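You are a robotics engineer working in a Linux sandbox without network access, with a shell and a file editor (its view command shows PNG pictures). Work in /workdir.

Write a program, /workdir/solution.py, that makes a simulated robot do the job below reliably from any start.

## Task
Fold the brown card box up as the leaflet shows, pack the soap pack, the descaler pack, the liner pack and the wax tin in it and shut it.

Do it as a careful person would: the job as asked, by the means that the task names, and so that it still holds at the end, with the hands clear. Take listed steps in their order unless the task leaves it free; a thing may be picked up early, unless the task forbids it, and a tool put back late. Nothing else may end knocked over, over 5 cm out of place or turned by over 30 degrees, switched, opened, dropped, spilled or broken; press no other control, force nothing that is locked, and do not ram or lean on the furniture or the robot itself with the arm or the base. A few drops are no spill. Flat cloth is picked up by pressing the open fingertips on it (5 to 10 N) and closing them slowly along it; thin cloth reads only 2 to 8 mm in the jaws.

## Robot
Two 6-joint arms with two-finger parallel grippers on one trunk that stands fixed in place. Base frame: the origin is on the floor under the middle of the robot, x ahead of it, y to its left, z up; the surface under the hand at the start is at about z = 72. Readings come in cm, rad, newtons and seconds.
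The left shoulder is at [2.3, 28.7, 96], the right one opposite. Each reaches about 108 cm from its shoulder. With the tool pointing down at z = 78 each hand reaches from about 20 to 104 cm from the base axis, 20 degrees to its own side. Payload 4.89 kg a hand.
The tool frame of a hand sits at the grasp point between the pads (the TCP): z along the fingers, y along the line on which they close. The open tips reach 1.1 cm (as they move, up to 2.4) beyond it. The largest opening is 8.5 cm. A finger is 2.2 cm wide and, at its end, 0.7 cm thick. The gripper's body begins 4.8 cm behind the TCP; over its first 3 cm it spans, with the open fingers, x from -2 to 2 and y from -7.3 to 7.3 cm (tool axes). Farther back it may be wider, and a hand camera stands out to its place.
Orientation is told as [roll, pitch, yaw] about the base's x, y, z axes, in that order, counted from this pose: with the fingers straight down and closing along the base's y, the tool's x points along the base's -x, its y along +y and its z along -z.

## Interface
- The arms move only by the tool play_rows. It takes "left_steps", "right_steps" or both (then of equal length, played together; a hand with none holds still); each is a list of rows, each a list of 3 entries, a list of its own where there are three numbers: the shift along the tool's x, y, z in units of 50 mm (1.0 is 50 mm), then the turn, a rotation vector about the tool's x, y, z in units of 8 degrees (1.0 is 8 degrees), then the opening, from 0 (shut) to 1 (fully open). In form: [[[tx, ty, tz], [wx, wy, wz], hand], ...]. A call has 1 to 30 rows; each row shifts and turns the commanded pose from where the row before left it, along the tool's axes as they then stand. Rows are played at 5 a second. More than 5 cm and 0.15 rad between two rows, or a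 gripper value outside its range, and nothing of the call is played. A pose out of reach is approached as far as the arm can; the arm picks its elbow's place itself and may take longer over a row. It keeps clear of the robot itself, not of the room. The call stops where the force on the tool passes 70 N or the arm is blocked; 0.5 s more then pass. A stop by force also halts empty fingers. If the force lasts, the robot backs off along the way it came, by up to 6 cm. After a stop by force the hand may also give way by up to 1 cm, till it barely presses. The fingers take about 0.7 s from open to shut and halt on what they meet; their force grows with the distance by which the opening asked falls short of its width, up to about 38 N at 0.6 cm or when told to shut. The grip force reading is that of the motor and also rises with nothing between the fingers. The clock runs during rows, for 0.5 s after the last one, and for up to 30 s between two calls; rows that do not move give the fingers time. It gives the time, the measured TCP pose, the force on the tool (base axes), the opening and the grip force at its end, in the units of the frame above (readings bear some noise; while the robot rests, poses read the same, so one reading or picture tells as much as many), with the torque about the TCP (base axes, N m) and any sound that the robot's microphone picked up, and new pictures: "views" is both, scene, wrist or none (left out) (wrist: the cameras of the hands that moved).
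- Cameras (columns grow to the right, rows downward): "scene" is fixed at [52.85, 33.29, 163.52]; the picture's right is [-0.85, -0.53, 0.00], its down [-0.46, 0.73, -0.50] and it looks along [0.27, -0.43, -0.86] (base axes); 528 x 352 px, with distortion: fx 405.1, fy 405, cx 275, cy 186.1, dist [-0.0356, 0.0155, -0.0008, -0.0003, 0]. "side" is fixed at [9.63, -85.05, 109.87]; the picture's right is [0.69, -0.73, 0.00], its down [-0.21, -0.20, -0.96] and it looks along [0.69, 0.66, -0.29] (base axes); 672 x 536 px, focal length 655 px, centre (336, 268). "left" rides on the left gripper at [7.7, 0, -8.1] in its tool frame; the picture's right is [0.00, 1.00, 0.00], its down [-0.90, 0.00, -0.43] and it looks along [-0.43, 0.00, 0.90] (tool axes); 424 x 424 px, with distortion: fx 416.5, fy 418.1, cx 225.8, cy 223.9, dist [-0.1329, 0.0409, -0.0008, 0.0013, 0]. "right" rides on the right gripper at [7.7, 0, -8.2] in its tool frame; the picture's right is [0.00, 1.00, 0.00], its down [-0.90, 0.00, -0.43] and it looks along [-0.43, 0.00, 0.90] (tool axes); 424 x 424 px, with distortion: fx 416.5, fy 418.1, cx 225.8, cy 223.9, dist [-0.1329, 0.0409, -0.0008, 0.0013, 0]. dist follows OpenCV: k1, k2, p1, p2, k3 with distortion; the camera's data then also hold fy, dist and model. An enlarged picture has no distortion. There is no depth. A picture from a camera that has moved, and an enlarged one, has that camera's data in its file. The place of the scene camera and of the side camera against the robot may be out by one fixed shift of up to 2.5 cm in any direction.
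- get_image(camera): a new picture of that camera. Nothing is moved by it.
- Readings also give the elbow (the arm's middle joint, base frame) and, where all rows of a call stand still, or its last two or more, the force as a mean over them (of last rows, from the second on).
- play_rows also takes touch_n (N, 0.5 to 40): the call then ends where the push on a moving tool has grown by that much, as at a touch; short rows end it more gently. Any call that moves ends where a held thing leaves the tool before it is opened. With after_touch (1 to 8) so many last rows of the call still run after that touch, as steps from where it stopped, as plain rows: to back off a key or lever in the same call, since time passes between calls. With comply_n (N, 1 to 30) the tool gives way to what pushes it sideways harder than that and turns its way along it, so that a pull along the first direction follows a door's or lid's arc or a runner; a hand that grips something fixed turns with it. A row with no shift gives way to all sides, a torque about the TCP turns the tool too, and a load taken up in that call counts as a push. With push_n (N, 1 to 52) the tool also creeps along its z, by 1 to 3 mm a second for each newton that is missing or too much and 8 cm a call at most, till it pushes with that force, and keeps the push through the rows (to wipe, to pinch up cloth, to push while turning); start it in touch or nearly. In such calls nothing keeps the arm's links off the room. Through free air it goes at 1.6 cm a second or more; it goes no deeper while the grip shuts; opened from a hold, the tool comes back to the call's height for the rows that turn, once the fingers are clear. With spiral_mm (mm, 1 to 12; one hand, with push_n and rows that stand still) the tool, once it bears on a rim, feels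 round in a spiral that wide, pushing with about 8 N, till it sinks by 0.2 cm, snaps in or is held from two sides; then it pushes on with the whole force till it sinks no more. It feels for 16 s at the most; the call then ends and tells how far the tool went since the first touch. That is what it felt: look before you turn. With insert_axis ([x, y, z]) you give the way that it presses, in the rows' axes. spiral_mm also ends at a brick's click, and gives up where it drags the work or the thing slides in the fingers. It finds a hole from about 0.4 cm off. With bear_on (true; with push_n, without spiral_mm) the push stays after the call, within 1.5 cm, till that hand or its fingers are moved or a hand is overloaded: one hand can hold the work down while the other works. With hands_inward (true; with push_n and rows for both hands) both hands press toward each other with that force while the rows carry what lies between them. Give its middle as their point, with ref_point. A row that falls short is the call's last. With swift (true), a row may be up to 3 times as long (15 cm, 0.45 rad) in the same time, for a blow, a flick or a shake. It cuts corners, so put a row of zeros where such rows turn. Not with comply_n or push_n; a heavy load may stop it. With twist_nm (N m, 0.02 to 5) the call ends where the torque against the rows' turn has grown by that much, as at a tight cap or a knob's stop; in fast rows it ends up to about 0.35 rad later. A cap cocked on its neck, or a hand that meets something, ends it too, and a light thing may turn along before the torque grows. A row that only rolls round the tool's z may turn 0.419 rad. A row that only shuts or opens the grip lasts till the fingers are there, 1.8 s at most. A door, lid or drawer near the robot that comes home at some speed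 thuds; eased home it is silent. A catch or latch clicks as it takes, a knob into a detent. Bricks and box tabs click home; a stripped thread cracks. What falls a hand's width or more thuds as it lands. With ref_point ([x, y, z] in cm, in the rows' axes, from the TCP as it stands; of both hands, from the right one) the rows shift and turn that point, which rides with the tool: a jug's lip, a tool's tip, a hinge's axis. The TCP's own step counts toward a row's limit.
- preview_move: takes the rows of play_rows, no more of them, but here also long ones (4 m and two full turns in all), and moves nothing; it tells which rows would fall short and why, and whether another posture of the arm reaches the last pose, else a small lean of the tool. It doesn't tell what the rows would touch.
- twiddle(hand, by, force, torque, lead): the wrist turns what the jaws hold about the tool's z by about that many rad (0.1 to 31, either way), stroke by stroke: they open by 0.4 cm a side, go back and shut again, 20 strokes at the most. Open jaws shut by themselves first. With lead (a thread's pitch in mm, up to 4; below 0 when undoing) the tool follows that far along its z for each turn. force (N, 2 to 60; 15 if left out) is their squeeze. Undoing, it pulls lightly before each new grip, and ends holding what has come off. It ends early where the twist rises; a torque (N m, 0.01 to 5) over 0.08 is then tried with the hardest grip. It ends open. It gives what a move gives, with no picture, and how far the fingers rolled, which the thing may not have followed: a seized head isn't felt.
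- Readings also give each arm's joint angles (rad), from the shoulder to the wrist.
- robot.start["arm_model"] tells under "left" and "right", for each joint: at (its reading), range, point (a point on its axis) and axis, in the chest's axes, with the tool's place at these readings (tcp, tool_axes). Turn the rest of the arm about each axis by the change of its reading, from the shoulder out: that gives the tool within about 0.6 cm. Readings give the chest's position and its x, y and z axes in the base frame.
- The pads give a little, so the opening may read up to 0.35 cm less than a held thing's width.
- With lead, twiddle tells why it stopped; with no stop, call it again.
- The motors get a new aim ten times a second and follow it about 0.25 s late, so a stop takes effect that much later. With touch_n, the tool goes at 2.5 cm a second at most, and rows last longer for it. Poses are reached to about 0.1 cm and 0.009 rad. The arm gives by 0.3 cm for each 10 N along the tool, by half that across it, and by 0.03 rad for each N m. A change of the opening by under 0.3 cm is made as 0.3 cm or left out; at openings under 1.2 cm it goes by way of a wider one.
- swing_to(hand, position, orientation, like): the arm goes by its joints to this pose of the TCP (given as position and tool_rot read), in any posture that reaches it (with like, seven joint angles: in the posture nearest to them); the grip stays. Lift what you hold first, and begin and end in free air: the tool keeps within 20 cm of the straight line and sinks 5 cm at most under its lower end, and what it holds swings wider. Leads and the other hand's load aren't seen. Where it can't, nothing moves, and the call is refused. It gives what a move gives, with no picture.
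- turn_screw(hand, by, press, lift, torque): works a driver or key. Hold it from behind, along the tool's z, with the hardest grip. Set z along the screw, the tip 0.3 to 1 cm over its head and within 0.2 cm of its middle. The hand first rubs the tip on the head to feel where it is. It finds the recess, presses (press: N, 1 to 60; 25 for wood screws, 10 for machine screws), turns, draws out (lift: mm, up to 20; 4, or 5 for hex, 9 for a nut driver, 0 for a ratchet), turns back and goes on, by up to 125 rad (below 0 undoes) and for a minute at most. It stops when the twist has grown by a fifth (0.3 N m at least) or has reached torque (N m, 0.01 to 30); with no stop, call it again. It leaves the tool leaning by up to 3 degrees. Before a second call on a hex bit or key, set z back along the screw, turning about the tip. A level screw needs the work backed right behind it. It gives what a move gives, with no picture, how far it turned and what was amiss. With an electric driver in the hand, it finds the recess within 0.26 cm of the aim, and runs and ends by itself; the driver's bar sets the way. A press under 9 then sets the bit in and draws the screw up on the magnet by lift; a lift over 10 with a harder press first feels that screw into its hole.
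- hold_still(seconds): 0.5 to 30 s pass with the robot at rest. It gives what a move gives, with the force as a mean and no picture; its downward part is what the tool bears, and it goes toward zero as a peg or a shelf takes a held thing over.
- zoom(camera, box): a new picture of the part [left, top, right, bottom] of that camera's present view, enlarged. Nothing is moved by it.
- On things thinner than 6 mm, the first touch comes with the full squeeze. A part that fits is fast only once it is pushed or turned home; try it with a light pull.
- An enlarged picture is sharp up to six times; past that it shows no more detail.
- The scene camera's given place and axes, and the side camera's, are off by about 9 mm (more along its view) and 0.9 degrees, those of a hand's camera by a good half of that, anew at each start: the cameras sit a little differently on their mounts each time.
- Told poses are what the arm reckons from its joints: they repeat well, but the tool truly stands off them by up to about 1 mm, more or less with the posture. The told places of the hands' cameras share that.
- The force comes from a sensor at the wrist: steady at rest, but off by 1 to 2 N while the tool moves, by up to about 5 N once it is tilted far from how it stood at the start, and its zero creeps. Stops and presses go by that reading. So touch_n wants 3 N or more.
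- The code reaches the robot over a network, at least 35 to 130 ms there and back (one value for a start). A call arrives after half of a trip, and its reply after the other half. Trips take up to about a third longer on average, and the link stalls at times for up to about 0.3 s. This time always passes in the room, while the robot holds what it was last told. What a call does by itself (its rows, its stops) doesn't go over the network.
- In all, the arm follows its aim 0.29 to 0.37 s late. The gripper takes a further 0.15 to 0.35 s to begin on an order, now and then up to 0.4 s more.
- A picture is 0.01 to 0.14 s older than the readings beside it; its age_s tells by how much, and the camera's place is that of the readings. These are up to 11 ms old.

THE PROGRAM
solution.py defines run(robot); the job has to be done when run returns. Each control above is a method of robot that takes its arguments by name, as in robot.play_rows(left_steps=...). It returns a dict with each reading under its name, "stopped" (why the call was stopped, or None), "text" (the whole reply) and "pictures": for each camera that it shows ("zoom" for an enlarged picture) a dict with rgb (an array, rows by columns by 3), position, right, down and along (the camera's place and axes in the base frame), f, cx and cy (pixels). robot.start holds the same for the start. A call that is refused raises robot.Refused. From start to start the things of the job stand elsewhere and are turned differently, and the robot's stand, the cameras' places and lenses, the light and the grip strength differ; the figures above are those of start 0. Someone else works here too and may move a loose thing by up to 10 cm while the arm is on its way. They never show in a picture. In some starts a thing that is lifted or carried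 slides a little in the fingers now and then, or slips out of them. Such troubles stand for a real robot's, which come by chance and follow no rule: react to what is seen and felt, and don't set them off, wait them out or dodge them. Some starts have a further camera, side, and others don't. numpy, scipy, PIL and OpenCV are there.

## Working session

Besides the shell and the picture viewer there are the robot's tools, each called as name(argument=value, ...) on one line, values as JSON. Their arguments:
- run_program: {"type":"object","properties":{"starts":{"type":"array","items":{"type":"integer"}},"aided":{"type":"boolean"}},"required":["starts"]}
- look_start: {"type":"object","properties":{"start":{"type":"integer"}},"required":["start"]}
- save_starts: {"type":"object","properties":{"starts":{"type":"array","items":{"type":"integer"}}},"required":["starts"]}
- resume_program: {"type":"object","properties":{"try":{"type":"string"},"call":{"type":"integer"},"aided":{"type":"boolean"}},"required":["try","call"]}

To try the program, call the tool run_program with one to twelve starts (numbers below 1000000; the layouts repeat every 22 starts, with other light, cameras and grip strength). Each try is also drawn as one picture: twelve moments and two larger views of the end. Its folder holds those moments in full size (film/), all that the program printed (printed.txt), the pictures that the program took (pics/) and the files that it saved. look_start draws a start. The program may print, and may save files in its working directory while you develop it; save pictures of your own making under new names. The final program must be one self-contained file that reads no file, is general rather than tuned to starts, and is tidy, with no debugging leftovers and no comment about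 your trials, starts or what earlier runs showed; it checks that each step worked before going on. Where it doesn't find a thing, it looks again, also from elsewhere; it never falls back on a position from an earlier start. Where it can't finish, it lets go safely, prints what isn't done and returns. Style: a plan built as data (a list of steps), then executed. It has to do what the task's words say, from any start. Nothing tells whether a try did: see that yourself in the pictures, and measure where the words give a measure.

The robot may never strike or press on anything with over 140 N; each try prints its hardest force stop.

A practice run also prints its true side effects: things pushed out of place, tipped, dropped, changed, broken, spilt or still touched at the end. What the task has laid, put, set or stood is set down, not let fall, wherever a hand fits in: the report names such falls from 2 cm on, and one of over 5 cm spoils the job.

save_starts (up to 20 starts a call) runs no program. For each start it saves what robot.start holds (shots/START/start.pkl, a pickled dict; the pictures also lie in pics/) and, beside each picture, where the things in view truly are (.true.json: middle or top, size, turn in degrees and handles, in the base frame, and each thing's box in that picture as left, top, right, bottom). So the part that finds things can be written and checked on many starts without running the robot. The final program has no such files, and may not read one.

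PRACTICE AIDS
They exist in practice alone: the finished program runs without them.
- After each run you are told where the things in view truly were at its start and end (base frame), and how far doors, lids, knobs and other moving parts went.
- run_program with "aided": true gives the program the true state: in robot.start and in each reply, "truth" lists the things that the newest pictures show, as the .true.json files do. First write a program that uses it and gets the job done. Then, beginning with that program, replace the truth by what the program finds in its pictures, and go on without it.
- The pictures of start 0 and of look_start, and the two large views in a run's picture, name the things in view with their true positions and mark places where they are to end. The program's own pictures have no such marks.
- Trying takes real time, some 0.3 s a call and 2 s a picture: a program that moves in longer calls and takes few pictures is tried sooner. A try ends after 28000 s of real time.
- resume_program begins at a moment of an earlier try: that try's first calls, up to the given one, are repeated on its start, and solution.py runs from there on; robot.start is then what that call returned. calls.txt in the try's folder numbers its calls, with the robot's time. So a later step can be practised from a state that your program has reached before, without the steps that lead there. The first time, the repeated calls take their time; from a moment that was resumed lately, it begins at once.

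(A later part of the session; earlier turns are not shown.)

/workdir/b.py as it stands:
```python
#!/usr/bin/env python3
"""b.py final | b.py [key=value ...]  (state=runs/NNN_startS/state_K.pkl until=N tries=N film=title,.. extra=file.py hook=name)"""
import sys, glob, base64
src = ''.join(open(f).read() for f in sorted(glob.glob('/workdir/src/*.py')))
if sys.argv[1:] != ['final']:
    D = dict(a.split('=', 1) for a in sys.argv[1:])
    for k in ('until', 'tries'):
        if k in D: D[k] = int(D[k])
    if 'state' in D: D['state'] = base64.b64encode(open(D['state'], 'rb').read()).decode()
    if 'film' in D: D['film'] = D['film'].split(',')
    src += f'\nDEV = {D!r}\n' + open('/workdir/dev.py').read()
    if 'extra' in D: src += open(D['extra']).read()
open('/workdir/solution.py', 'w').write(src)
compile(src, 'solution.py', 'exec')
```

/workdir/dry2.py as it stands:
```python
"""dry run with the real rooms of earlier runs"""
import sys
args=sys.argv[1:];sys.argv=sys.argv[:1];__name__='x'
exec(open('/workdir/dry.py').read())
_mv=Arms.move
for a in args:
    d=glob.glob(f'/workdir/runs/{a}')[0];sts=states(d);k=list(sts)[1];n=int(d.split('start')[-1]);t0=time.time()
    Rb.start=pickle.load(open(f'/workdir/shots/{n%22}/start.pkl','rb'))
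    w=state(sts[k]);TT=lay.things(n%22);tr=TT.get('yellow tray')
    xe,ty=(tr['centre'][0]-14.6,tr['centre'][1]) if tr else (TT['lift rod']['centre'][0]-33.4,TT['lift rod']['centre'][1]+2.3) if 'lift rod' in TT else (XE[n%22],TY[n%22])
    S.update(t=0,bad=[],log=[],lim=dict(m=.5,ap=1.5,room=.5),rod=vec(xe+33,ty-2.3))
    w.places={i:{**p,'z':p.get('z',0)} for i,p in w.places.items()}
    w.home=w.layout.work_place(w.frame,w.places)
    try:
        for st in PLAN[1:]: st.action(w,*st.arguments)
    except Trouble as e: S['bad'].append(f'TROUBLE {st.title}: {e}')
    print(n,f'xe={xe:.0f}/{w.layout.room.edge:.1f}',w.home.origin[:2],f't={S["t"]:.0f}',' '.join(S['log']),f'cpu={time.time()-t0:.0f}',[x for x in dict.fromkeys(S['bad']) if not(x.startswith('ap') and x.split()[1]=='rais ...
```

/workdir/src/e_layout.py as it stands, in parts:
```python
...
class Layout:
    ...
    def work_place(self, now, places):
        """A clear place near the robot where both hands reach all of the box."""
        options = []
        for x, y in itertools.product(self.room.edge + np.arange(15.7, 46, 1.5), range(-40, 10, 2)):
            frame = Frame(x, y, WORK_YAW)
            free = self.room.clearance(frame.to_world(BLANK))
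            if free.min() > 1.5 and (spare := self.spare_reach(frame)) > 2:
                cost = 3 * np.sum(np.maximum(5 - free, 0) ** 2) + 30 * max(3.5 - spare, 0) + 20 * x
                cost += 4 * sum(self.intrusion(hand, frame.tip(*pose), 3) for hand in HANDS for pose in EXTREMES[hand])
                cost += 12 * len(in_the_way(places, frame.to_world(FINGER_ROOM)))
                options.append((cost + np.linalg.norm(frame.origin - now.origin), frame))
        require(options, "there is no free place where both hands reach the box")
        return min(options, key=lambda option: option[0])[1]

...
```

```bash
cd /workdir; sed -i 's/cost += 4 \* sum(self.intrusion(/cost += 8 * sum(self.intrusion(/' src/e_layout.py; python3 dry2.py 049_start58 048_start36 049_start63 049_start27 048_start34 048_start37 049_start22| cut -c1-600
```

```text
58 xe=25/25.7 [ 57.9 -14. ] t=937 wal0 [L31 hi0 z1.6 0s] del0 [L47 hi0 z2.7 1s] sor0 [L5 hi0 z1.6 0s] lil0 [L61 hi0 z2.7 1s] war0 [L28 hi13 z6.0 1s] del0 [L55 hi13 z6.0 1s] sor0 [L28 hi13 z5.8 1s] lil0 [L57 hi13 z6.0 1s] cpu=12 ['room=-1.1 roll_front_wall ball16 at [52. 29. 99.] r5.5 rod [58. 30.]', 'room=-1.4 roll_front_wall ball16 at [53. 28. 92.] r5.5 rod [58. 30.]', 'room=-1.6 roll_front_wall ball16 at [53. 28. 90.] r5.5 rod [58. 30.]', 'room=-1.3 roll_front_wall ball16 at [53. 28. 92.] r5.5 rod [58. 30.]', 'room=-0.1 shut_lid ball4 at [ 58. -61.  79.] r2.4 rod [58. 30.]']
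36 xe=25/25.7 [ 57.9 -22. ] t=902 wal0 [L24 hi0 z1.6 0s] del0 [L9 hi0 z1.6 0s] lil0 [L31 hi0 z1.6 0s] wal0 [L36 hi12 z6.0 1s] del0 [L31 hi13 z6.0 1s] sor0 [L28 hi13 z5.8 1s] lil0 [L31 hi13 z6.0 1s] cpu=8 []
63 xe=40/39.7 [ 58.4 -20. ] t=893 del0 [L51 hi9 z12.0 1s] lir0 [L32 hi0 z1.6 0s] war0 [L40 hi17 z6.0 1s] del0 [L66 hi23 z12.0 1s] sor0 [L29 hi13 z5.8 1s] lir0 [L28 hi13 z5.8 1s] cpu=10 ['room=-1.0 shut_lid ball12 at [ 54. -62.  79.] r2.4 rod [73. 25.]']
27 xe=40/39.7 [55.4 -8. ] t=837 wal0 [L32 hi17 z5.8 1s] del0 [L58 hi13 z5.8 1s] sol0 [L40 hi13 z5.8 1s] lil0 [L48 hi15 z12.0 1s] cpu=8 ['room=-0.1 take/take/pack ball7 at [97. 28. 79.] r1.5 rod [73. 55.]', 'room=-0.1 take/take/pack ball7 at [97. 28. 77.] r1.5 rod [73. 55.]']
34 xe=40/40.7 [ 56.4 -10. ] t=881 wal0 [L7 hi0 z1.6 0s] sol0 [L22 hi0 z1.6 0s] war0 [L36 hi16 z5.8 1s] del0 [L54 hi14 z12.0 1s] sol0 [L26 hi13 z5.8 0s] lil0 [L28 hi13 z6.0 1s] cpu=8 ['room=0.2 take/take/pack ball7 at [86. 25. 79.] r1.5 rod [73. 50.]', 'room=0.2 take/take/pack ball7 at [86. 25. 77.] r1.5 rod [73. 50.]']
37 xe=30/29.7 [ 57.4 -20. ] t=864 sol0 [L20 hi0 z1.6 0s] wal0 [L37 hi17 z5.8 1s] del0 [L53 hi13 z5.8 1s] sor0 [L27 hi13 z6.0 1s] lil0 [L29 hi13 z6.0 1s] cpu=8 ['room=-1.0 shut_lid ball8 at [ 61. -62.  79.] r2.4 rod [63. 40.]']
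22 xe=40/39.7 [ 58.4 -22. ] t=866 wal0 [L55 hi19 z6.0 1s] der0 [L50 hi12 z6.0 1s] sor20 [L25 hi0 z1.6 0s] sor0 [L29 hi13 z6.0 1s] lir0 [L36 hi13 z5.8 1s] cpu=8 []
```

```bash
cd /workdir; ./b.py tries=4 extra=x_drop.py
```

```text
(no output)
```

run_program(starts=[44,46,49,52,54,56,60,65], aided=true)

```text
start 44: the program ran to its end; ended at 979 s after 431 calls; force stops 0; side effects: descaler pack was let fall 3 cm into its place; picture: runs/050_start44/film.png
truly, at the start (base frame, cm): brown card box middle [74.9, -30.8, 72.1], turned -167.0 degrees; soap pack middle [94.6, -8.9, 73.0], turned -178.0 degrees; brown card box inside top [75.0, -31.0, 72.3], turned -167.0 degrees; descaler pack middle [78.9, 8.4, 72.9], turned -95.0 degrees; liner pack middle [63.4, 17.0, 73.0], turned 164.0 degrees; wax tin middle [91.1, 12.2, 72.9], turned -28.0 degrees; brown card box right side middle [64.1, -33.3, 72.1], turned to 0.0 degrees (shut 90.0, open 0.0); brown card box right back ear middle [66.5, -43.8, 72.1], turned to 0.0 degrees (shut 90.0, open 0.0); lift rod middle [73.4, 34.7, 82.8], turned -90.0 degrees; brown card box back wall middle [77.4, -41.4, 72.1], turned to -0.0 degrees (shut 90.0, open 0.0); brown card box right front ear middle [61.6, -22.6, 72.1], turned to -0.0 degrees (shut 90.0, open 0.0); brown card box right lid wing middle [69.9, -54.1, 72.1], turned to 0.0 degrees (shut 90.0, open 0.0); yellow tray middle [54.6, 37.0, 73.4], turned -90.0 degrees; brown card box front wall middle [72.5, -20.2, 72.1], turned to -0.0 degrees (shut 90.0, open 0.0); brown card box lid middle [79.7, -51.5, 72.1], turned to 0.0 degrees (shut 90.0, open 0.0); rod stand middle [73.3, 34.5, 75.0], turned -90.0 degrees
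truly, at the end (base frame, cm): brown card box middle [58.5, -22.6, 72.1], turned -179.0 degrees; soap pack middle [64.8, -21.5, 74.5], turned -87.0 degrees; brown card box inside top [58.5, -22.8, 72.3], turned -179.0 degrees; descaler pack middle [60.1, -26.4, 74.3], turned 7.0 degrees; liner pack middle [63.4, 17.0, 73.0], turned 164.0 degrees; wax tin middle [55.3, -26.9, 73.2], turned 155.0 degrees; brown card box left side middle [67.2, -22.4, 74.6], turned to 88.7 degrees (shut 90.0, open 0.0); brown card box left front ear middle [64.1, -14.4, 74.7], turned to 89.6 degrees (shut 90.0, open 0.0); brown card box left back ear middle [64.7, -30.4, 74.7], turned to 92.9 degrees (shut 90.0, open 0.0); brown card box wall top middle [58.4, -14.5, 77.1], turned to 79.2 degrees (shut 90.0, open 0.0); brown card box inner wall middle [58.4, -14.9, 74.8], turned to 99.9 degrees (shut 90.0, open 0.0); brown card box front wall middle [58.3, -14.2, 74.6], turned to 89.5 degrees (shut 90.0, open 0.0); brown card box back wall middle [58.8, -33.5, 72.2], turned to 0.4 degrees (shut 90.0, open 0.0); brown card box right front ear middle [52.6, -14.7, 74.7], turned to 89.8 degrees (shut 90.0, open 0.0); brown card box right back ear middle [52.7, -30.7, 74.7], turned to 92.2 degrees (shut 90.0, open 0.0); brown card box right side middle [49.8, -22.8, 74.6], turned to 88.6 degrees (shut 90.0, open 0.0)
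truly, parts that move: brown card box right side turns from 90 (shut) to 0 (open) degrees: 0 at the start, 0 to 156.5 on the way, 88.6 at the end; brown card box right back ear turns from 90 (shut) to 0 (open) degrees: 0 at the start, -61.6 to 172 on the way, 92.2 at the end; brown card box back wall turns from 90 (shut) to 0 (open) degrees: -0 at the start, -0.4 to 0.6 on the way, 0.4 at the end; brown card box right front ear turns from 90 (shut) to 0 (open) degrees: -0 at the start, -61.6 to 142 on the way, 89.8 at the end; brown card box right lid wing turns from 90 (shut) to 0 (open) degrees: 0 at the start, 0 to 172 on the way, 100.2 at the end; brown card box front wall turns from 90 (shut) to 0 (open) degrees: -0 at the start, -0.1 to 92 on the way, 89.5 at the end; brown card box lid turns from 90 (shut) to 0 (open) degrees: 0 at the start, -0.7 to 0.2 on the way, -0.6 at the end; brown card box left side turns from 90 (shut) to 0 (open) degrees: 0 at the start, 0 to 158.3 on the way, 88.7 at the end
 err=(-0.15,-0.01,0.5) rw=100/102
[177] fold the lid's left wing up
  [195] seen err=(-0.12,-0.04,0.5) lw=100/100
[195] fold the lid's flap up
  [212] seen err=(-0.11,-0.18,0.5) flap=48/51
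[212] pack the wax tin
  [216] take wax  err=[ 0.1 -0.1  0. ] at [-32.2 -34.    0.9] left tilt 0 w 5.4
  [223] DROP wax  D=3.5 from [-4.9  0.8  6. ] gap 5.08
pack the wax tin: test drop
  [227] seen err=(-0.12,-0.15,0.5)
  [239] after review wax  err=[ 0.1 -0.1  0. ] at [-5.1  0.7  1.2] tilt 0 z 0.0
  [243] located wax  err=[-0.  -0.4  0. ] at [-5.1  0.7  1.2]
  [247] take wax  err=[-0.  -0.1  0. ] at [-5.1  1.   1.2] left tilt 0 w 5.4
  [258] seen err=(-0.05,-0.12,0.2)
[258] pack the descaler pack
  [262] take desc err=[-0.1  0.  -0.4] at [-20.1 -30.7   1. ] right tilt 0 w 4.2
pack the descaler pack: stopped in row 17 (right hand): the held thing left the tool; the commanded pose is now the measured one
  [267] seen err=(-0.05,-0.15,0.2) lw=100/109
  [283] take desc err=[-0.  -0.1  0.2] at [-17.4   0.    1. ] right tilt 0 w 4.2
  [288] located desc err=[ 0.  -0.   0.2] at [-23.5   0.6   0.9]
  [292] take desc err=[-0.  -0.1  0.2] at [-23.5   0.6   1. ] right tilt 0 w 4.2
  [299] DROP desc D=0.6 from [-7.7  2.8  6. ] gap 3.93
pack the descaler pack: test drop
  [303] seen err=(-0.15,-0.16,0.2)
  [315] after review desc err=[ 0.4 -0.3  1.7] at [-1.7  3.6  2.3] tilt 160 z 0.0
[315] pack the soap pack
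  [319] take soap err=[-0.1  0.  -0.3] at [-35.4 -13.1   1. ] right tilt 20 w 4.5
  [324] located soap err=[ 0.  -0.  -0.3] at [-21.5   6.7   1. ]
  [328] take soap err=[ 0.  -0.  -0.6] at [-21.5   6.7   1. ] right tilt 0 w 4.5
  [335] DROP soap D=2.5 from [-5.9 -0.5  6. ] gap 4.16
pack the soap pack: test drop
  [339] seen err=(-0.17,-0.16,0.2) rw=100/108
  [351] after review soap err=[ 17.   -7.9 -67.6] at [-4.7 -1.6  3.8] tilt 77 z 0.0
pack the soap pack: the soap pack is not seen
  [370] seen err=(-0.15,-0.15,0.2)
  [382] after review soap err=[ 17.   -7.9 -67.6] at [-4.7 -1.6  3.8] tilt 77 z 0.0
  [398] located soap err=[ 0.7 -0.2  2.2] at [-4.7 -1.6  3.8]
  [402] located soap err=[ 1.2 -0.5 11.1] at [-4.7 -1.6  3.8]
pack the soap pack: the fingers have missed the soap pack
  [410] seen err=(-0.13,-0.17,0.3) bw=0/5 lid=-1/-7 rw=100/117
  [422] after review soap err=[ 0.6 -0.4  1.4] at [-6.9 -1.   3.2] tilt 62 z 0.0
  [426] located soap err=[ 0.8 -0.5  3.5] at [-6.9 -1.   3.2]
pack the soap pack: the fingers have missed the soap pack
GAVE UP
end 431 calls 3127 s sim 978.8

start 46: the program ran to its end; ended at 736 s after 311 calls; force stops 0; side effects: wax tin was let fall 4 cm into its place; picture: runs/050_start46/film.png
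truly, at the start (base frame, cm): brown card box middle [75.0, -24.9, 72.1], turned 8.0 degrees; soap pack middle [97.0, 12.1, 73.0], turned 79.0 degrees; brown card box inside top [74.9, -24.7, 72.3], turned 8.0 degrees; descaler pack middle [80.9, 14.4, 72.9], turned 138.0 degrees; liner pack middle [97.4, -10.2, 73.0], turned -82.0 degrees; wax tin middle [91.6, 2.2, 72.9], turned -103.0 degrees; lift rod middle [83.4, 34.7, 82.8], turned -90.0 degrees; yellow tray middle [64.6, 37.0, 73.4], turned -90.0 degrees; brown card box lid flap middle [70.8, 5.9, 72.1], turned to 0.0 degrees (shut 90.0, open 0.0); rod stand middle [83.3, 34.5, 75.0], turned -90.0 degrees; brown card box left front ear middle [65.4, -37.3, 72.1], turned to -0.0 degrees (shut 90.0, open 0.0); brown card box left side middle [63.9, -26.4, 72.1], turned to 0.0 degrees (shut 90.0, open 0.0); brown card box left lid wing middle [62.1, -4.9, 72.1], turned to 0.0 degrees (shut 90.0, open 0.0); brown card box lid middle [72.1, -3.9, 72.1], turned to 0.0 degrees (shut 90.0, open 0.0); brown card box front wall middle [76.4, -35.7, 72.1], turned to -0.0 degrees (shut 90.0, open 0.0); brown card box wall top middle [76.8, -38.5, 72.1], turned to -0.0 degrees (shut 90.0, open 0.0)
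truly, at the end (base frame, cm): brown card box middle [66.7, -14.3, 72.1], turned -179.0 degrees; soap pack middle [97.0, 12.1, 73.0], turned 79.0 degrees; brown card box inside top [66.7, -14.5, 72.3], turned -179.0 degrees; descaler pack middle [80.9, 14.4, 72.9], turned 138.0 degrees; liner pack middle [97.4, -10.2, 73.0], turned -82.0 degrees; wax tin middle [66.2, -9.7, 74.9], turned -14.0 degrees
truly, parts that move: brown card box lid flap turns from 90 (shut) to 0 (open) degrees: 0 at the start, 0 to 94.5 on the way, 47.2 at the end; brown card box left front ear turns from 90 (shut) to 0 (open) degrees: -0 at the start, -71.3 to 141.3 on the way, 89.9 at the end; brown card box left side turns from 90 (shut) to 0 (open) degrees: 0 at the start, 0 to 158.9 on the way, 88.6 at the end; brown card box left lid wing turns from 90 (shut) to 0 (open) degrees: 0 at the start, 0 to 172 on the way, 100.4 at the end; brown card box lid turns from 90 (shut) to 0 (open) degrees: 0 at the start, -0.2 to 0.1 on the way, -0.2 at the end; brown card box front wall turns from 90 (shut) to 0 (open) degrees: -0 at the start, -0.1 to 91.2 on the way, 89.6 at the end; brown card box wall top turns from 90 (shut) to 0 (open) degrees: -0 at the start, -0 to 80.1 on the way, 78.2 at the end; brown card box back wall turns from 90 (shut) to 0 (open) degrees: -0 at the start, -0.1 to 0.2 on the way, 0.2 at the end
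[0] find the box and the four th
  [18] survey err=(-0.00,0.07,-0.4)
  home [ 65.4 -14. ] edge 49.7 wax  err=[0.2 0.1 0. ] at [20.  24.6  0.9] desc err=[0.1 0.  0.2] at [11.  38.1  0.9] soap err=[ 0.1  0.1 -0.8] at [26.7 33.7  1. ] line err=[0.3 0.  0.3] at [24.1 11.5  1. ]
[18] bring the box to where both 
  [22] take wax  err=[ 0.1 -0.   0. ] at [19.9 24.7  1. ] right tilt 20 w 5.4
  [27] located wax  err=[0.1 0.2 0. ] at [-12.5  41.8   0.9]
  [46] seen err=(0.02,0.02,0.3) rs=58/59
  [57] seen err=(-0.12,-0.06,0.2)
[57] size the box up with both ha
  [60] seen err=(-0.10,-0.08,0.2)
  [66] seen err=(-0.09,-0.03,0.2)
[66] raise the right side
  [77] seen err=(-0.09,0.00,0.3) rs=81/80 rbe=-32/-32 rfe=-32/-32
[77] raise the left side
  [93] seen err=(-0.01,-0.00,0.4) ls=83/82 lbe=-34/-35 lfe=-33/-35
[93] turn the back ears in
  [105] seen err=(-0.09,0.01,0.5) rbe=74/82 lbe=74/77
[105] turn the front ears in
  [117] seen err=(-0.07,0.00,0.4) rs=77/80 rfe=74/86 ls=79/82 lfe=76/84
[117] crease the inner wall
  [131] seen err=(-0.04,0.06,-0.5) fw=4/0 iw=77/82
[131] raise the front wall and loc
  [154] seen err=(-0.02,-0.04,0.4) fw=90/91 wt=78/84 iw=101/95 rs=89/87 rfe=90/90 ls=89/88 lfe=90/90
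[154] square the back ears
  [167] seen err=(0.03,0.02,0.1) rbe=93/95 lbe=93/95
[167] fold the lid's right wing up
  [185] seen err=(-0.05,-0.07,-0.0) rw=100/101
[185] fold the lid's left wing up
  [201] seen err=(-0.00,-0.06,-0.1) lw=100/100
[201] fold the lid's flap up
  [216] seen err=(0.04,-0.05,-0.2) flap=47/48
[216] pack the wax tin
  [220] take wax  err=[ 0.2 -0.1  0. ] at [  9.3 -29.7   1. ] right tilt 0 w 5.4
pack the wax tin: stopped in row 6 (right hand): the held thing left the tool; the commanded pose is now the measured one
  [225] seen err=(0.02,-0.08,-0.2) lid=0/-6
  [241] take wax  err=[0.1 0.  0. ] at [  8.1 -24.8   0.9] right tilt 0 w 5.4
  [248] DROP wax  D=2.5 from [ 0.6 -5.8  5.9] gap 5.12
pack the wax tin: test drop
  [252] seen err=(0.04,-0.09,-0.2)
  [264] after review wax  err=[-7.8 20.   0. ] at [ 0.5 -4.7  2.9] tilt 80 z 0.0
pack the wax tin: the wax tin is not seen
  [283] seen err=(0.05,-0.07,-0.2) lw=100/116
  [295] after review wax  err=[-7.8 20.   0. ] at [ 0.5 -4.7  2.9] tilt 80 z 0.0
pack the wax tin: the wax tin is not seen
GAVE UP
end 311 calls 2681 s sim 736.1

start 49: the program ran to its end; ended at 793 s after 350 calls; force stops 0; side effects: descaler pack was let fall 4 cm into its place; picture: runs/050_start49/film.png
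truly, at the start (base frame, cm): brown card box middle [74.7, -9.5, 72.1], turned 164.0 degrees; soap pack middle [77.5, 20.5, 73.0], turned -8.0 degrees; brown card box inside top [74.7, -9.6, 72.3], turned 164.0 degrees; descaler pack middle [76.7, 40.3, 72.9], turned 112.0 degrees; liner pack middle [92.8, 26.4, 73.0], turned -61.0 degrees; wax tin middle [63.1, 17.7, 72.9], turned -90.0 degrees; lift rod middle [73.5, 54.7, 82.8], turned -90.0 degrees; brown card box right side middle [64.0, -6.5, 72.1], turned to 0.0 degrees (shut 90.0, open 0.0); brown card box right back ear middle [61.1, -16.9, 72.1], turned to 0.0 degrees (shut 90.0, open 0.0); brown card box right front ear middle [67.0, 4.1, 72.1], turned to -0.0 degrees (shut 90.0, open 0.0); brown card box back wall middle [71.8, -20.0, 72.1], turned to -0.0 degrees (shut 90.0, open 0.0); rod stand middle [73.3, 54.5, 75.0], turned -90.0 degrees; yellow tray middle [54.6, 57.0, 73.4], turned -90.0 degrees; brown card box front wall middle [77.7, 1.0, 72.1], turned to -0.0 degrees (shut 90.0, open 0.0); brown card box right lid wing middle [59.2, -27.5, 72.1], turned to 0.0 degrees (shut 90.0, open 0.0); brown card box wall top middle [78.4, 3.7, 72.1], turned to -0.0 degrees (shut 90.0, open 0.0)
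truly, at the end (base frame, cm): brown card box middle [56.6, -8.0, 72.1], turned -179.0 degrees; soap pack middle [77.5, 20.5, 73.0], turned -8.0 degrees; brown card box inside top [56.6, -8.1, 72.3], turned -179.0 degrees; descaler pack middle [60.1, -2.1, 74.4], turned 179.0 degrees; liner pack middle [92.8, 26.4, 73.0], turned -61.0 degrees; wax tin middle [53.5, -12.0, 73.3], turned 118.0 degrees; brown card box wall top middle [56.4, 0.1, 77.1], turned to 84.1 degrees (shut 90.0, open 0.0)
truly, parts that move: brown card box right side turns from 90 (shut) to 0 (open) degrees: 0 at the start, 0 to 159.8 on the way, 88.9 at the end; brown card box right back ear turns from 90 (shut) to 0 (open) degrees: 0 at the start, -74.4 to 172 on the way, 92.4 at the end; brown card box right front ear turns from 90 (shut) to 0 (open) degrees: -0 at the start, -74.4 to 144.2 on the way, 89.6 at the end; brown card box back wall turns from 90 (shut) to 0 (open) degrees: -0 at the start, -0.3 to 0.1 on the way, 0 at the end; brown card box front wall turns from 90 (shut) to 0 (open) degrees: -0 at the start, -0.1 to 90.9 on the way, 89.4 at the end; brown card box right lid wing turns from 90 (shut) to 0 (open) degrees: 0 at the start, 0 to 172 on the way, 100.3 at the end; brown card box wall top turns from 90 (shut) to 0 (open) degrees: -0 at the start, -0 to 85.6 on the way, 84.1 at the end; brown card box inner wall turns from 90 (shut) to 0 (open) degrees: 0 at the start, 0 to 150.7 on the way, 95 at the end
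 err=[ 0.  -0.1  0. ] at [ 18.5 -23.2   0.9] desc err=[-0.1 -0.1  0.4] at [ 11.4 -48.6   0.9] soap err=[-0.1 -0.   0.5] at [  5.4 -29.8   1. ] line err=[-0.  -0.1 -0.2] at [ -7.8 -39.6   1. ]
[18] bring the box to where both 
  [34] seen err=(-0.13,-0.13,0.5) rs=56/55
  [45] seen err=(0.09,-0.04,-0.4)
[45] size the box up with both ha
  [48] seen err=(0.09,-0.03,-0.4)
  [54] seen err=(0.20,-0.19,-0.6)
[54] raise the right side
  [66] seen err=(0.10,-0.18,-0.5) rs=85/83 rbe=-36/-38 rfe=-36/-38
[66] raise the left side
  [82] seen err=(0.08,-0.16,-0.4) ls=82/81 lbe=-31/-31 lfe=-31/-32
[82] turn the back ears in
  [94] seen err=(0.10,-0.16,-0.4) rbe=74/80 lbe=74/87
[94] turn the front ears in
  [106] seen err=(0.12,-0.19,-0.4) rs=80/83 rfe=75/82 ls=78/81 lfe=75/87
[106] crease the inner wall
  [120] seen err=(-0.05,-0.14,0.2) fw=5/0 iw=79/83
[120] raise the front wall and loc
  [142] seen err=(-0.04,-0.16,0.0) fw=89/92 wt=84/84 iw=95/95 rs=89/89 rfe=90/90 ls=89/87 lfe=90/90
[142] square the back ears
  [154] seen err=(-0.04,-0.20,0.1) rbe=92/94 lbe=93/94
[154] fold the lid's right wing up
  [170] seen err=(-0.06,-0.21,0.1) rw=100/102
[170] fold the lid's left wing up
  [186] seen err=(-0.02,-0.21,0.0) lw=100/98
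[186] fold the lid's flap up
  [203] seen err=(-0.01,-0.21,0.0) flap=46/45
[203] pack the wax tin
  [207] take wax  err=[ 0.3 -0.1  0. ] at [ -6.9 -25.9   0.9] left tilt 0 w 5.4
  [214] DROP wax  D=0.6 from [-0.9 -7.7  6. ] gap 5.12
pack the wax tin: test drop
  [218] seen err=(0.02,-0.21,-0.0) bw=0/6 lid=0/-7
  [230] after review wax  err=[ 0.2 -0.1  0. ] at [-0.6 -2.9  1.2] tilt 180 z 0.0
  [234] take wax  err=[ 0.2 -0.3  0. ] at [-0.7 -2.9  1.3] left tilt 0 w 5.4
  [245] seen err=(-0.02,-0.18,0.2)
[245] pack the descaler pack
  [249] take desc err=[ 0.2 -0.1 -0.3] at [-21.1 -48.1   1. ] left tilt 0 w 4.2
  [256] DROP desc D=0.6 from [-4.5 -7.8  6. ] gap 3.96
pack the descaler pack: test drop
  [260] seen err=(-0.03,-0.18,0.2) rw=100/111
  [272] after review desc err=[ 16.8  42.3 -67.3] at [-3.7 -6.   2.4] tilt 90 z 0.0
pack the descaler pack: the descaler pack is not seen
  [291] seen err=(0.01,-0.20,0.1)
  [303] after review desc err=[ 16.8  42.3 -67.3] at [-3.6 -6.   2.4] tilt 90 z 0.0
pack the descaler pack: the descaler pack is not seen
  [322] seen err=(-0.01,-0.19,0.2)
  [334] after review desc err=[ 16.8  42.3 -67.3] at [-3.6 -6.   2.4] tilt 90 z 0.0
pack the descaler pack: the descaler pack is not seen
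GAVE UP
end 350 calls 2671 s sim 793.2

start 52: the program ran to its end; ended at 1049 s after 431 calls; force stops 0; side effects: liner pack was let fall 4 cm into its place; picture: runs/050_start52/film.png
truly, at the start (base frame, cm): brown card box middle [75.0, -21.6, 72.1], turned -171.0 degrees; soap pack middle [87.3, 7.9, 73.0], turned -122.0 degrees; brown card box inside top [75.1, -21.8, 72.3], turned -171.0 degrees; descaler pack middle [77.4, 29.6, 72.9], turned 102.0 degrees; liner pack middle [87.9, 18.8, 73.0], turned -6.0 degrees; wax tin middle [98.9, 3.3, 72.9], turned 4.0 degrees; brown card box right side middle [64.1, -23.4, 72.1], turned to 0.0 degrees (shut 90.0, open 0.0); brown card box right front ear middle [62.4, -12.5, 72.1], turned to -0.0 degrees (shut 90.0, open 0.0); brown card box right back ear middle [65.8, -34.1, 72.1], turned to 0.0 degrees (shut 90.0, open 0.0); brown card box front wall middle [73.4, -10.9, 72.1], turned to -0.0 degrees (shut 90.0, open 0.0); brown card box wall top middle [72.9, -8.1, 72.1], turned to -0.0 degrees (shut 90.0, open 0.0); brown card box inner wall middle [72.5, -5.4, 72.1], turned to 0.0 degrees (shut 90.0, open 0.0); brown card box back wall middle [76.7, -32.4, 72.1], turned to 0.0 degrees (shut 90.0, open 0.0); lift rod middle [83.5, 44.7, 82.8], turned -90.0 degrees; brown card box right lid wing middle [68.4, -44.5, 72.1], turned to 0.0 degrees (shut 90.0, open 0.0); brown card box left front ear middle [84.3, -9.1, 72.1], turned to -0.0 degrees (shut 90.0, open 0.0)
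truly, at the end (base frame, cm): brown card box middle [67.5, -16.3, 72.1], turned -179.0 degrees; soap pack middle [64.1, -13.1, 73.3], turned 91.0 degrees; brown card box inside top [67.5, -16.4, 72.3], turned -179.0 degrees; descaler pack middle [70.7, -19.5, 73.2], turned 0.0 degrees; liner pack middle [71.4, -14.8, 74.4], turned 85.0 degrees; wax tin middle [64.4, -20.5, 73.3], turned -73.0 degrees
truly, parts that move: brown card box right side turns from 90 (shut) to 0 (open) degrees: 0 at the start, 0 to 158.9 on the way, 89.5 at the end; brown card box right front ear turns from 90 (shut) to 0 (open) degrees: -0 at the start, -70.3 to 141.4 on the way, 89.6 at the end; brown card box right back ear turns from 90 (shut) to 0 (open) degrees: 0 at the start, -70.2 to 172 on the way, 89.8 at the end; brown card box front wall turns from 90 (shut) to 0 (open) degrees: -0 at the start, -0.1 to 91.5 on the way, 89.5 at the end; brown card box wall top turns from 90 (shut) to 0 (open) degrees: -0 at the start, -0 to 80.6 on the way, 78.8 at the end; brown card box inner wall turns from 90 (shut) to 0 (open) degrees: 0 at the start, 0 to 150.6 on the way, 100.2 at the end; brown card box back wall turns from 90 (shut) to 0 (open) degrees: 0 at the start, -0.2 to 90.6 on the way, 87.6 at the end; brown card box right lid wing turns from 90 (shut) to 0 (open) degrees: 0 at the start, 0 to 172 on the way, 99.4 at the end
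100/100
[175] fold the lid's left wing up
  [191] seen err=(0.07,-0.06,-0.5) lw=100/100
[191] fold the lid's flap up
  [207] seen err=(0.06,-0.09,-0.5) flap=47/43
[207] pack the wax tin
  [211] take wax  err=[ 0.2 -0.1  0. ] at [-31.9 -19.4   0.9] left tilt 32 w 5.4
  [216] located wax  err=[ 0.2 -0.   0. ] at [-11.9 -27.1   0.9]
  [220] take wax  err=[0.2 0.1 0. ] at [-11.9 -27.    0.9] left tilt 0 w 5.4
  [227] DROP wax  D=-1.0 from [-0.6 -9.4  5.9] gap 5.12
pack the wax tin: test drop
  [231] seen err=(0.05,-0.05,-0.5)
  [243] after review wax  err=[0.1 0.  0. ] at [ -0.5 -16.2   0.9] tilt 180 z 0.0
  [247] take wax  err=[0.1 0.1 0. ] at [ -0.5 -16.2   1. ] left tilt 0 w 5.4
  [252] located wax  err=[ 0. -0.  0.] at [  9.9 -25.2   1. ]
  [256] take wax  err=[-0.   0.1  0. ] at [  9.9 -25.1   1. ] left tilt 0 w 5.4
  [267] seen err=(0.03,-0.06,-0.5)
[267] pack the descaler pack
  [272] take desc err=[0.1 0.2 0.7] at [-10.8 -45.8   1. ] left tilt 0 w 4.2
  [279] DROP desc D=2.5 from [-2.6 -5.8  5.9] gap 3.92
pack the descaler pack: test drop
  [283] seen err=(-0.01,-0.05,-0.4) lid=-0/-5 lw=100/109
  [295] after review desc err=[ 0.2 -0.1  1.5] at [-4.4 -1.9  1.2] tilt 180 z 0.0
  [299] located desc err=[ 0.2 -0.1  0.9] at [-4.4 -1.9  1.2]
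  [303] take desc err=[-0.   0.2 -0.1] at [-4.6 -1.6  1.2] left tilt 0 w 4.2
  [308] located desc err=[0.2 0.  0.4] at [-10.2 -27.    0.9]
  [312] take desc err=[0.2 0.2 0.2] at [-10.1 -26.9   1. ] left tilt 0 w 4.2
  [324] seen err=(0.04,-0.02,-0.5)
[324] pack the soap pack
  [328] take soap err=[0.1 0.3 0.4] at [-20.5 -23.9   1. ] left tilt 0 w 4.5
  [335] DROP soap D=3.5 from [ 2.5 -4.9  5.9] gap 4.23
pack the soap pack: test drop
  [339] seen err=(0.05,0.02,-0.5)
  [351] after review soap err=[ 0.3 -0.2 -0.3] at [ 1.8 -3.9  1.3] tilt 0 z 0.0
  [355] located soap err=[ 0.3 -0.3 -0.7] at [ 1.8 -3.9  1.3]
  [359] take soap err=[ 0.1 -0.3  0.3] at [ 1.6 -3.9  1.3] left tilt 0 w 4.5
  [370] seen err=(0.06,-0.01,0.4)
[370] pack the liner pack
  [374] take line err=[0.2 0.2 0.3] at [-21.  -34.9   1. ] left tilt 0 w 4.4
  [381] DROP line D=0.6 from [-3.9 -7.7  5.9] gap 4.12
pack the liner pack: test drop
  [385] seen err=(0.06,0.00,0.4)
  [397] after review line err=[0.6 0.2 1.8] at [-3.8 -1.4  2.4] tilt 162 z 0.0
[397] lift the lid
  [410] seen err=(0.12,-0.01,0.1) bw=-0/27
[410] shut the lid
  [430] seen err=(-0.02,0.01,-0.4) bw=88/89 lid=94/93 flap=86/86 lbe=90/95
[430] take the hands away
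end 431 calls 3445 s sim 1048.8

start 54: the program ran to its end; ended at 719 s after 317 calls; force stops 0; side effects: wax tin was let fall 4 cm into its place; picture: runs/050_start54/film.png
truly, at the start (base frame, cm): brown card box middle [76.2, -20.7, 72.1], turned 130.0 degrees; soap pack middle [62.1, 7.1, 73.0], turned -92.0 degrees; brown card box inside top [76.1, -20.8, 72.3], turned 130.0 degrees; descaler pack middle [63.9, 17.3, 72.9], turned -98.0 degrees; liner pack middle [81.8, 21.0, 73.0], turned -71.0 degrees; wax tin middle [70.6, 4.8, 72.9], turned -34.0 degrees; brown card box right lid wing middle [53.3, -26.9, 72.1], turned to 0.0 degrees (shut 90.0, open 0.0); brown card box right back ear middle [60.8, -19.2, 72.1], turned to 0.0 degrees (shut 90.0, open 0.0); brown card box lid middle [60.0, -34.4, 72.1], turned to 0.0 degrees (shut 90.0, open 0.0); brown card box back wall middle [67.9, -27.7, 72.1], turned to -0.0 degrees (shut 90.0, open 0.0); brown card box right side middle [69.1, -12.2, 72.1], turned to 0.0 degrees (shut 90.0, open 0.0); brown card box lid flap middle [52.5, -40.8, 72.1], turned to 0.0 degrees (shut 90.0, open 0.0); lift rod middle [73.5, 44.7, 82.8], turned -90.0 degrees; brown card box left lid wing middle [66.3, -42.3, 72.1], turned to 0.0 degrees (shut 90.0, open 0.0); brown card box left back ear middle [75.1, -36.2, 72.1], turned to 0.0 degrees (shut 90.0, open 0.0); brown card box right front ear middle [77.5, -5.2, 72.1], turned to -0.0 degrees (shut 90.0, open 0.0)
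truly, at the end (base frame, cm): brown card box middle [57.7, -18.1, 72.1], turned -178.0 degrees; soap pack middle [54.7, 13.2, 73.0], turned -31.0 degrees; brown card box inside top [57.7, -18.3, 72.3], turned -178.0 degrees; descaler pack middle [63.9, 17.3, 72.9], turned -98.0 degrees; liner pack middle [81.8, 21.0, 73.0], turned -71.0 degrees; wax tin middle [61.5, -11.7, 74.9], turned -25.0 degrees; brown card box wall top middle [57.4, -10.0, 77.1], turned to 78.9 degrees (shut 90.0, open 0.0)
truly, parts that move: brown card box right lid wing turns from 90 (shut) to 0 (open) degrees: 0 at the start, 0 to 172 on the way, 100.5 at the end; brown card box right back ear turns from 90 (shut) to 0 (open) degrees: 0 at the start, -70.7 to 172 on the way, 92.4 at the end; brown card box lid turns from 90 (shut) to 0 (open) degrees: 0 at the start, -0.1 to 0.2 on the way, -0.1 at the end; brown card box back wall turns from 90 (shut) to 0 (open) degrees: -0 at the start, -0.8 to 0.1 on the way, 0.1 at the end; brown card box right side turns from 90 (shut) to 0 (open) degrees: 0 at the start, 0 to 159 on the way, 88.6 at the end; brown card box lid flap turns from 90 (shut) to 0 (open) degrees: 0 at the start, 0 to 93.7 on the way, 47.1 at the end; brown card box left lid wing turns from 90 (shut) to 0 (open) degrees: 0 at the start, 0 to 172 on the way, 100.8 at the end; brown card box left back ear turns from 90 (shut) to 0 (open) degrees: 0 at the start, -70.4 to 172 on the way, 93 at the end
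[0] find the box and the four th
  [18] survey err=(0.11,-0.11,0.1)
  home [ 56.9 -18. ] edge 39.7 wax  err=[ 0.3 -0.1  0. ] at [ 23.3 -12.1   0.9] desc err=[ 0.2 -0.1  0.5] at [ 37.1 -15.1   0.9] soap err=[ 0.3 -0.  -0.4] at [30.5 -7.1  1. ] line err=[ 0.2 -0.   0. ] at [ 28.4 -31.1   1. ]
[18] bring the box to where both 
  [22] take soap err=[ 0.  -0.3 -0.3] at [30.6 -7.   1. ] left tilt 0 w 4.5
  [27] located soap err=[ 0.2 -0.2  0.2] at [39.9 -5.4  1. ]
  [42] seen err=(0.04,-0.07,0.3) rs=58/56
  [53] seen err=(0.03,-0.19,-0.3)
[53] size the box up with both ha
  [56] seen err=(0.02,-0.19,-0.3)
  [62] seen err=(-0.01,-0.17,-0.3)
[62] raise the right side
  [73] seen err=(0.02,-0.18,-0.2) rs=82/80 rbe=-33/-33 rfe=-33/-33
[73] raise the left side
  [90] seen err=(0.01,-0.15,-0.1) ls=83/82 lbe=-33/-35 lfe=-33/-34
[90] turn the back ears in
  [102] seen err=(0.05,-0.13,-0.1) rbe=74/80 lbe=74/84
[102] turn the front ears in
  [115] seen err=(0.06,-0.16,-0.1) rs=78/80 rfe=74/85 ls=79/82 lfe=74/82
[115] crease the inner wall
  [130] seen err=(0.10,-0.09,0.2) fw=4/0 iw=78/82
[130] raise the front wall and loc
  [150] seen err=(0.10,-0.14,0.4) fw=90/93 wt=79/84 iw=100/95 rs=89/88 rfe=90/90 ls=89/88 lfe=90/90
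[150] square the back ears
  [162] seen err=(0.05,-0.12,0.1) rbe=92/93 lbe=93/93
[162] fold the lid's right wing up
  [179] seen err=(-0.07,-0.16,0.0) rw=100/112
[179] fold the lid's left wing up
  [196] seen err=(0.03,-0.15,-0.0) lw=101/100
[196] fold the lid's flap up
  [212] seen err=(0.02,-0.27,-0.1) flap=47/49
[212] pack the wax tin
  [216] take wax  err=[ 0.2 -0.1  0. ] at [-13.5 -22.5   0.9] left tilt 0 w 5.4
  [223] DROP wax  D=1.5 from [-3.8 -6.9  5.9] gap 5.12
pack the wax tin: test drop
  [227] seen err=(0.08,-0.24,-0.2)
  [239] after review wax  err=[ 9.2 16.2  0. ] at [-3.9 -6.5  2.9] tilt 80 z 0.0
pack the wax tin: the wax tin is not seen
  [258] seen err=(0.06,-0.22,-0.1) lw=101/109
  [270] after review wax  err=[ 9.2 16.2  0. ] at [-4.  -6.5  2.9] tilt 80 z 0.0
pack the wax tin: the wax tin is not seen
  [289] seen err=(0.07,-0.26,-0.2)
  [301] after review wax  err=[ 9.2 16.2  0. ] at [-3.9 -6.5  2.9] tilt 80 z 0.0
pack the wax tin: the wax tin is not seen
GAVE UP
end 317 calls 2551 s sim 718.6

start 56: the program ran to its end; ended at 727 s after 324 calls; force stops 0; side effects: wax tin was let fall 3 cm into its place; picture: runs/050_start56/film.png
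truly, at the start (base frame, cm): brown card box middle [81.8, -18.3, 72.1], turned 143.0 degrees; soap pack middle [67.6, 9.3, 73.0], turned -8.0 degrees; brown card box inside top [81.7, -18.5, 72.3], turned 143.0 degrees; descaler pack middle [81.1, 24.7, 72.9], turned 95.0 degrees; liner pack middle [69.8, 17.8, 73.0], turned -69.0 degrees; wax tin middle [58.6, 14.5, 72.9], turned 26.0 degrees; brown card box right back ear middle [66.4, -20.4, 72.1], turned to 0.0 degrees (shut 90.0, open 0.0); brown card box right lid wing middle [60.8, -29.6, 72.1], turned to 0.0 degrees (shut 90.0, open 0.0); lift rod middle [73.5, 49.7, 82.8], turned -90.0 degrees; brown card box right side middle [72.9, -11.7, 72.1], turned to 0.0 degrees (shut 90.0, open 0.0); brown card box back wall middle [75.3, -27.1, 72.1], turned to -0.0 degrees (shut 90.0, open 0.0); yellow tray middle [54.6, 52.0, 73.4], turned -90.0 degrees; brown card box lid middle [69.1, -35.3, 72.1], turned to 0.0 degrees (shut 90.0, open 0.0); rod stand middle [73.3, 49.5, 75.0], turned -90.0 degrees; brown card box right front ear middle [79.4, -2.9, 72.1], turned to -0.0 degrees (shut 90.0, open 0.0); brown card box lid flap middle [63.2, -43.3, 72.1], turned to 0.0 degrees (shut 90.0, open 0.0)
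truly, at the end (base frame, cm): brown card box middle [58.4, -12.2, 72.1], turned -178.0 degrees; soap pack middle [49.1, 16.8, 73.0], turned -30.0 degrees; brown card box inside top [58.4, -12.4, 72.3], turned -178.0 degrees; descaler pack middle [81.1, 24.7, 72.9], turned 95.0 degrees; liner pack middle [69.8, 17.8, 73.0], turned -69.0 degrees; wax tin middle [57.5, -5.9, 74.9], turned -5.0 degrees; brown card box wall top middle [58.1, -4.1, 77.1], turned to 80.3 degrees (shut 90.0, open 0.0)
truly, parts that move: brown card box right back ear turns from 90 (shut) to 0 (open) degrees: 0 at the start, -72.2 to 172 on the way, 92.2 at the end; brown card box right lid wing turns from 90 (shut) to 0 (open) degrees: 0 at the start, 0 to 172 on the way, 100.4 at the end; brown card box right side turns from 90 (shut) to 0 (open) degrees: 0 at the start, 0 to 159.1 on the way, 88.7 at the end; brown card box back wall turns from 90 (shut) to 0 (open) degrees: -0 at the start, -0.2 to 0.1 on the way, 0.1 at the end; brown card box lid turns from 90 (shut) to 0 (open) degrees: 0 at the start, -0.2 to 0.1 on the way, -0.2 at the end; brown card box right front ear turns from 90 (shut) to 0 (open) degrees: -0 at the start, -72.2 to 143.3 on the way, 89.7 at the end; brown card box lid flap turns from 90 (shut) to 0 (open) degrees: 0 at the start, 0 to 92.8 on the way, 46.7 at the end; brown card box front wall turns from 90 (shut) to 0 (open) degrees: -0 at the start, -0.1 to 90.6 on the way, 89.5 at the end
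[0] find the box and the four th
  [18] survey err=(-0.07,-0.05,0.3)
  home [ 56.9 -12. ] edge 39.7 wax  err=[0. 0. 0.] at [ 38.2 -12.5   0.9] desc err=[-0.1  0.   0.4] at [ 26.2 -34.1   0.9] soap err=[-0.   0.   0.3] at [ 27.9 -13.7   1. ] line err=[ 0.1  0.  -0.1] at [ 31.2 -21.9   1. ]
[18] bring the box to where both 
  [22] take wax  err=[0.  0.1 0. ] at [ 38.1 -12.4   0.9] left tilt 0 w 5.4
  [27] located wax  err=[-0. -0.  0.] at [ 40.5 -16.3   0.9]
  [31] take soap err=[-0.1  0.1 -0.4] at [ 27.8 -13.6   1. ] left tilt 0 w 4.5
  [36] located soap err=[-0.1  0.   0. ] at [47.2 -8.7  1. ]
  [51] seen err=(-0.06,-0.01,-0.4) rs=58/55
  [62] seen err=(-0.04,0.01,0.1)
[62] size the box up with both ha
  [65] seen err=(-0.02,0.01,0.1)
  [71] seen err=(-0.05,0.01,0.1)
[71] raise the right side
  [83] seen err=(-0.06,0.00,0.1) rs=83/82 rbe=-34/-37 rfe=-34/-35
[83] raise the left side
  [98] seen err=(-0.06,-0.01,0.2) ls=82/81 lbe=-33/-35 lfe=-33/-34
[98] turn the back ears in
  [110] seen err=(-0.01,-0.02,0.3) rbe=75/84 lbe=74/88
[110] turn the front ears in
  [122] seen err=(-0.08,-0.04,0.2) rs=79/82 rfe=75/82 ls=79/81 lfe=73/79
[122] crease the inner wall
  [136] seen err=(-0.05,0.01,-0.4) fw=3/0 iw=78/81
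[136] raise the front wall and loc
  [159] seen err=(0.01,-0.05,0.5) fw=90/92 wt=80/84 iw=99/95 rs=89/87 rfe=90/90 ls=89/88 lfe=90/90
[159] square the back ears
  [171] seen err=(-0.03,-0.02,-0.3) rbe=92/95 lbe=93/95
[171] fold the lid's right wing up
  [187] seen err=(-0.11,-0.07,-0.3) rw=100/113
[187] fold the lid's left wing up
  [203] seen err=(-0.11,-0.13,-0.3) lw=101/98
[203] fold the lid's flap up
  [219] seen err=(-0.07,-0.08,-0.3) flap=47/45
[219] pack the wax tin
  [223] take wax  err=[ 0.1 -0.   0. ] at [ -1.6 -31.2   1. ] left tilt 0 w 5.4
  [230] DROP wax  D=1.5 from [ 0.6 -6.9  5.9] gap 5.11
pack the wax tin: test drop
  [234] seen err=(-0.08,-0.10,-0.3) lid=0/-6
  [246] after review wax  err=[ 1.6 24.8  0. ] at [ 0.6 -6.4  2.9] tilt 81 z 0.0
pack the wax tin: the wax tin is not seen
  [265] seen err=(-0.07,-0.10,-0.3)
  [277] after review wax  err=[ 1.6 24.8  0. ] at [ 0.6 -6.4  2.9] tilt 81 z 0.0
pack the wax tin: the wax tin is not seen
  [296] seen err=(-0.04,-0.09,-0.3) bw=0/6
  [308] after review wax  err=[ 1.6 24.8  0. ] at [ 0.7 -6.4  2.9] tilt 81 z 0.0
pack the wax tin: the wax tin is not seen
GAVE UP
end 324 calls 2515 s sim 726.8

start 60: the program ran to its end; ended at 753 s after 331 calls; force stops 0; side effects: wax tin was let fall 3 cm into its place; picture: runs/050_start60/film.png
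truly, at the start (base frame, cm): brown card box middle [73.5, -22.5, 72.1], turned 139.0 degrees; soap pack middle [71.7, 1.4, 73.0], turned -123.0 degrees; brown card box inside top [73.4, -22.6, 72.3], turned 139.0 degrees; descaler pack middle [74.2, 14.6, 72.9], turned -113.0 degrees; liner pack middle [87.2, 7.9, 73.0], turned -8.0 degrees; wax tin middle [97.0, -8.8, 72.9], turned 117.0 degrees; lift rod middle [78.4, 39.7, 82.8], turned -90.0 degrees; rod stand middle [78.3, 39.5, 75.0], turned -90.0 degrees; brown card box right back ear middle [58.0, -23.5, 72.1], turned to 0.0 degrees (shut 90.0, open 0.0); yellow tray middle [59.6, 42.0, 73.4], turned -90.0 degrees; brown card box back wall middle [66.4, -30.7, 72.1], turned to -0.0 degrees (shut 90.0, open 0.0); brown card box right lid wing middle [51.8, -32.2, 72.1], turned to 0.0 degrees (shut 90.0, open 0.0); brown card box lid middle [59.7, -38.6, 72.1], turned to 0.0 degrees (shut 90.0, open 0.0); pedal pad middle [74.8, 49.5, 72.5], turned -90.0 degrees; hinge bracket middle [82.6, 49.6, 74.0], turned -90.0 degrees; brown card box right side middle [65.1, -15.2, 72.1], turned to 0.0 degrees (shut 90.0, open 0.0)
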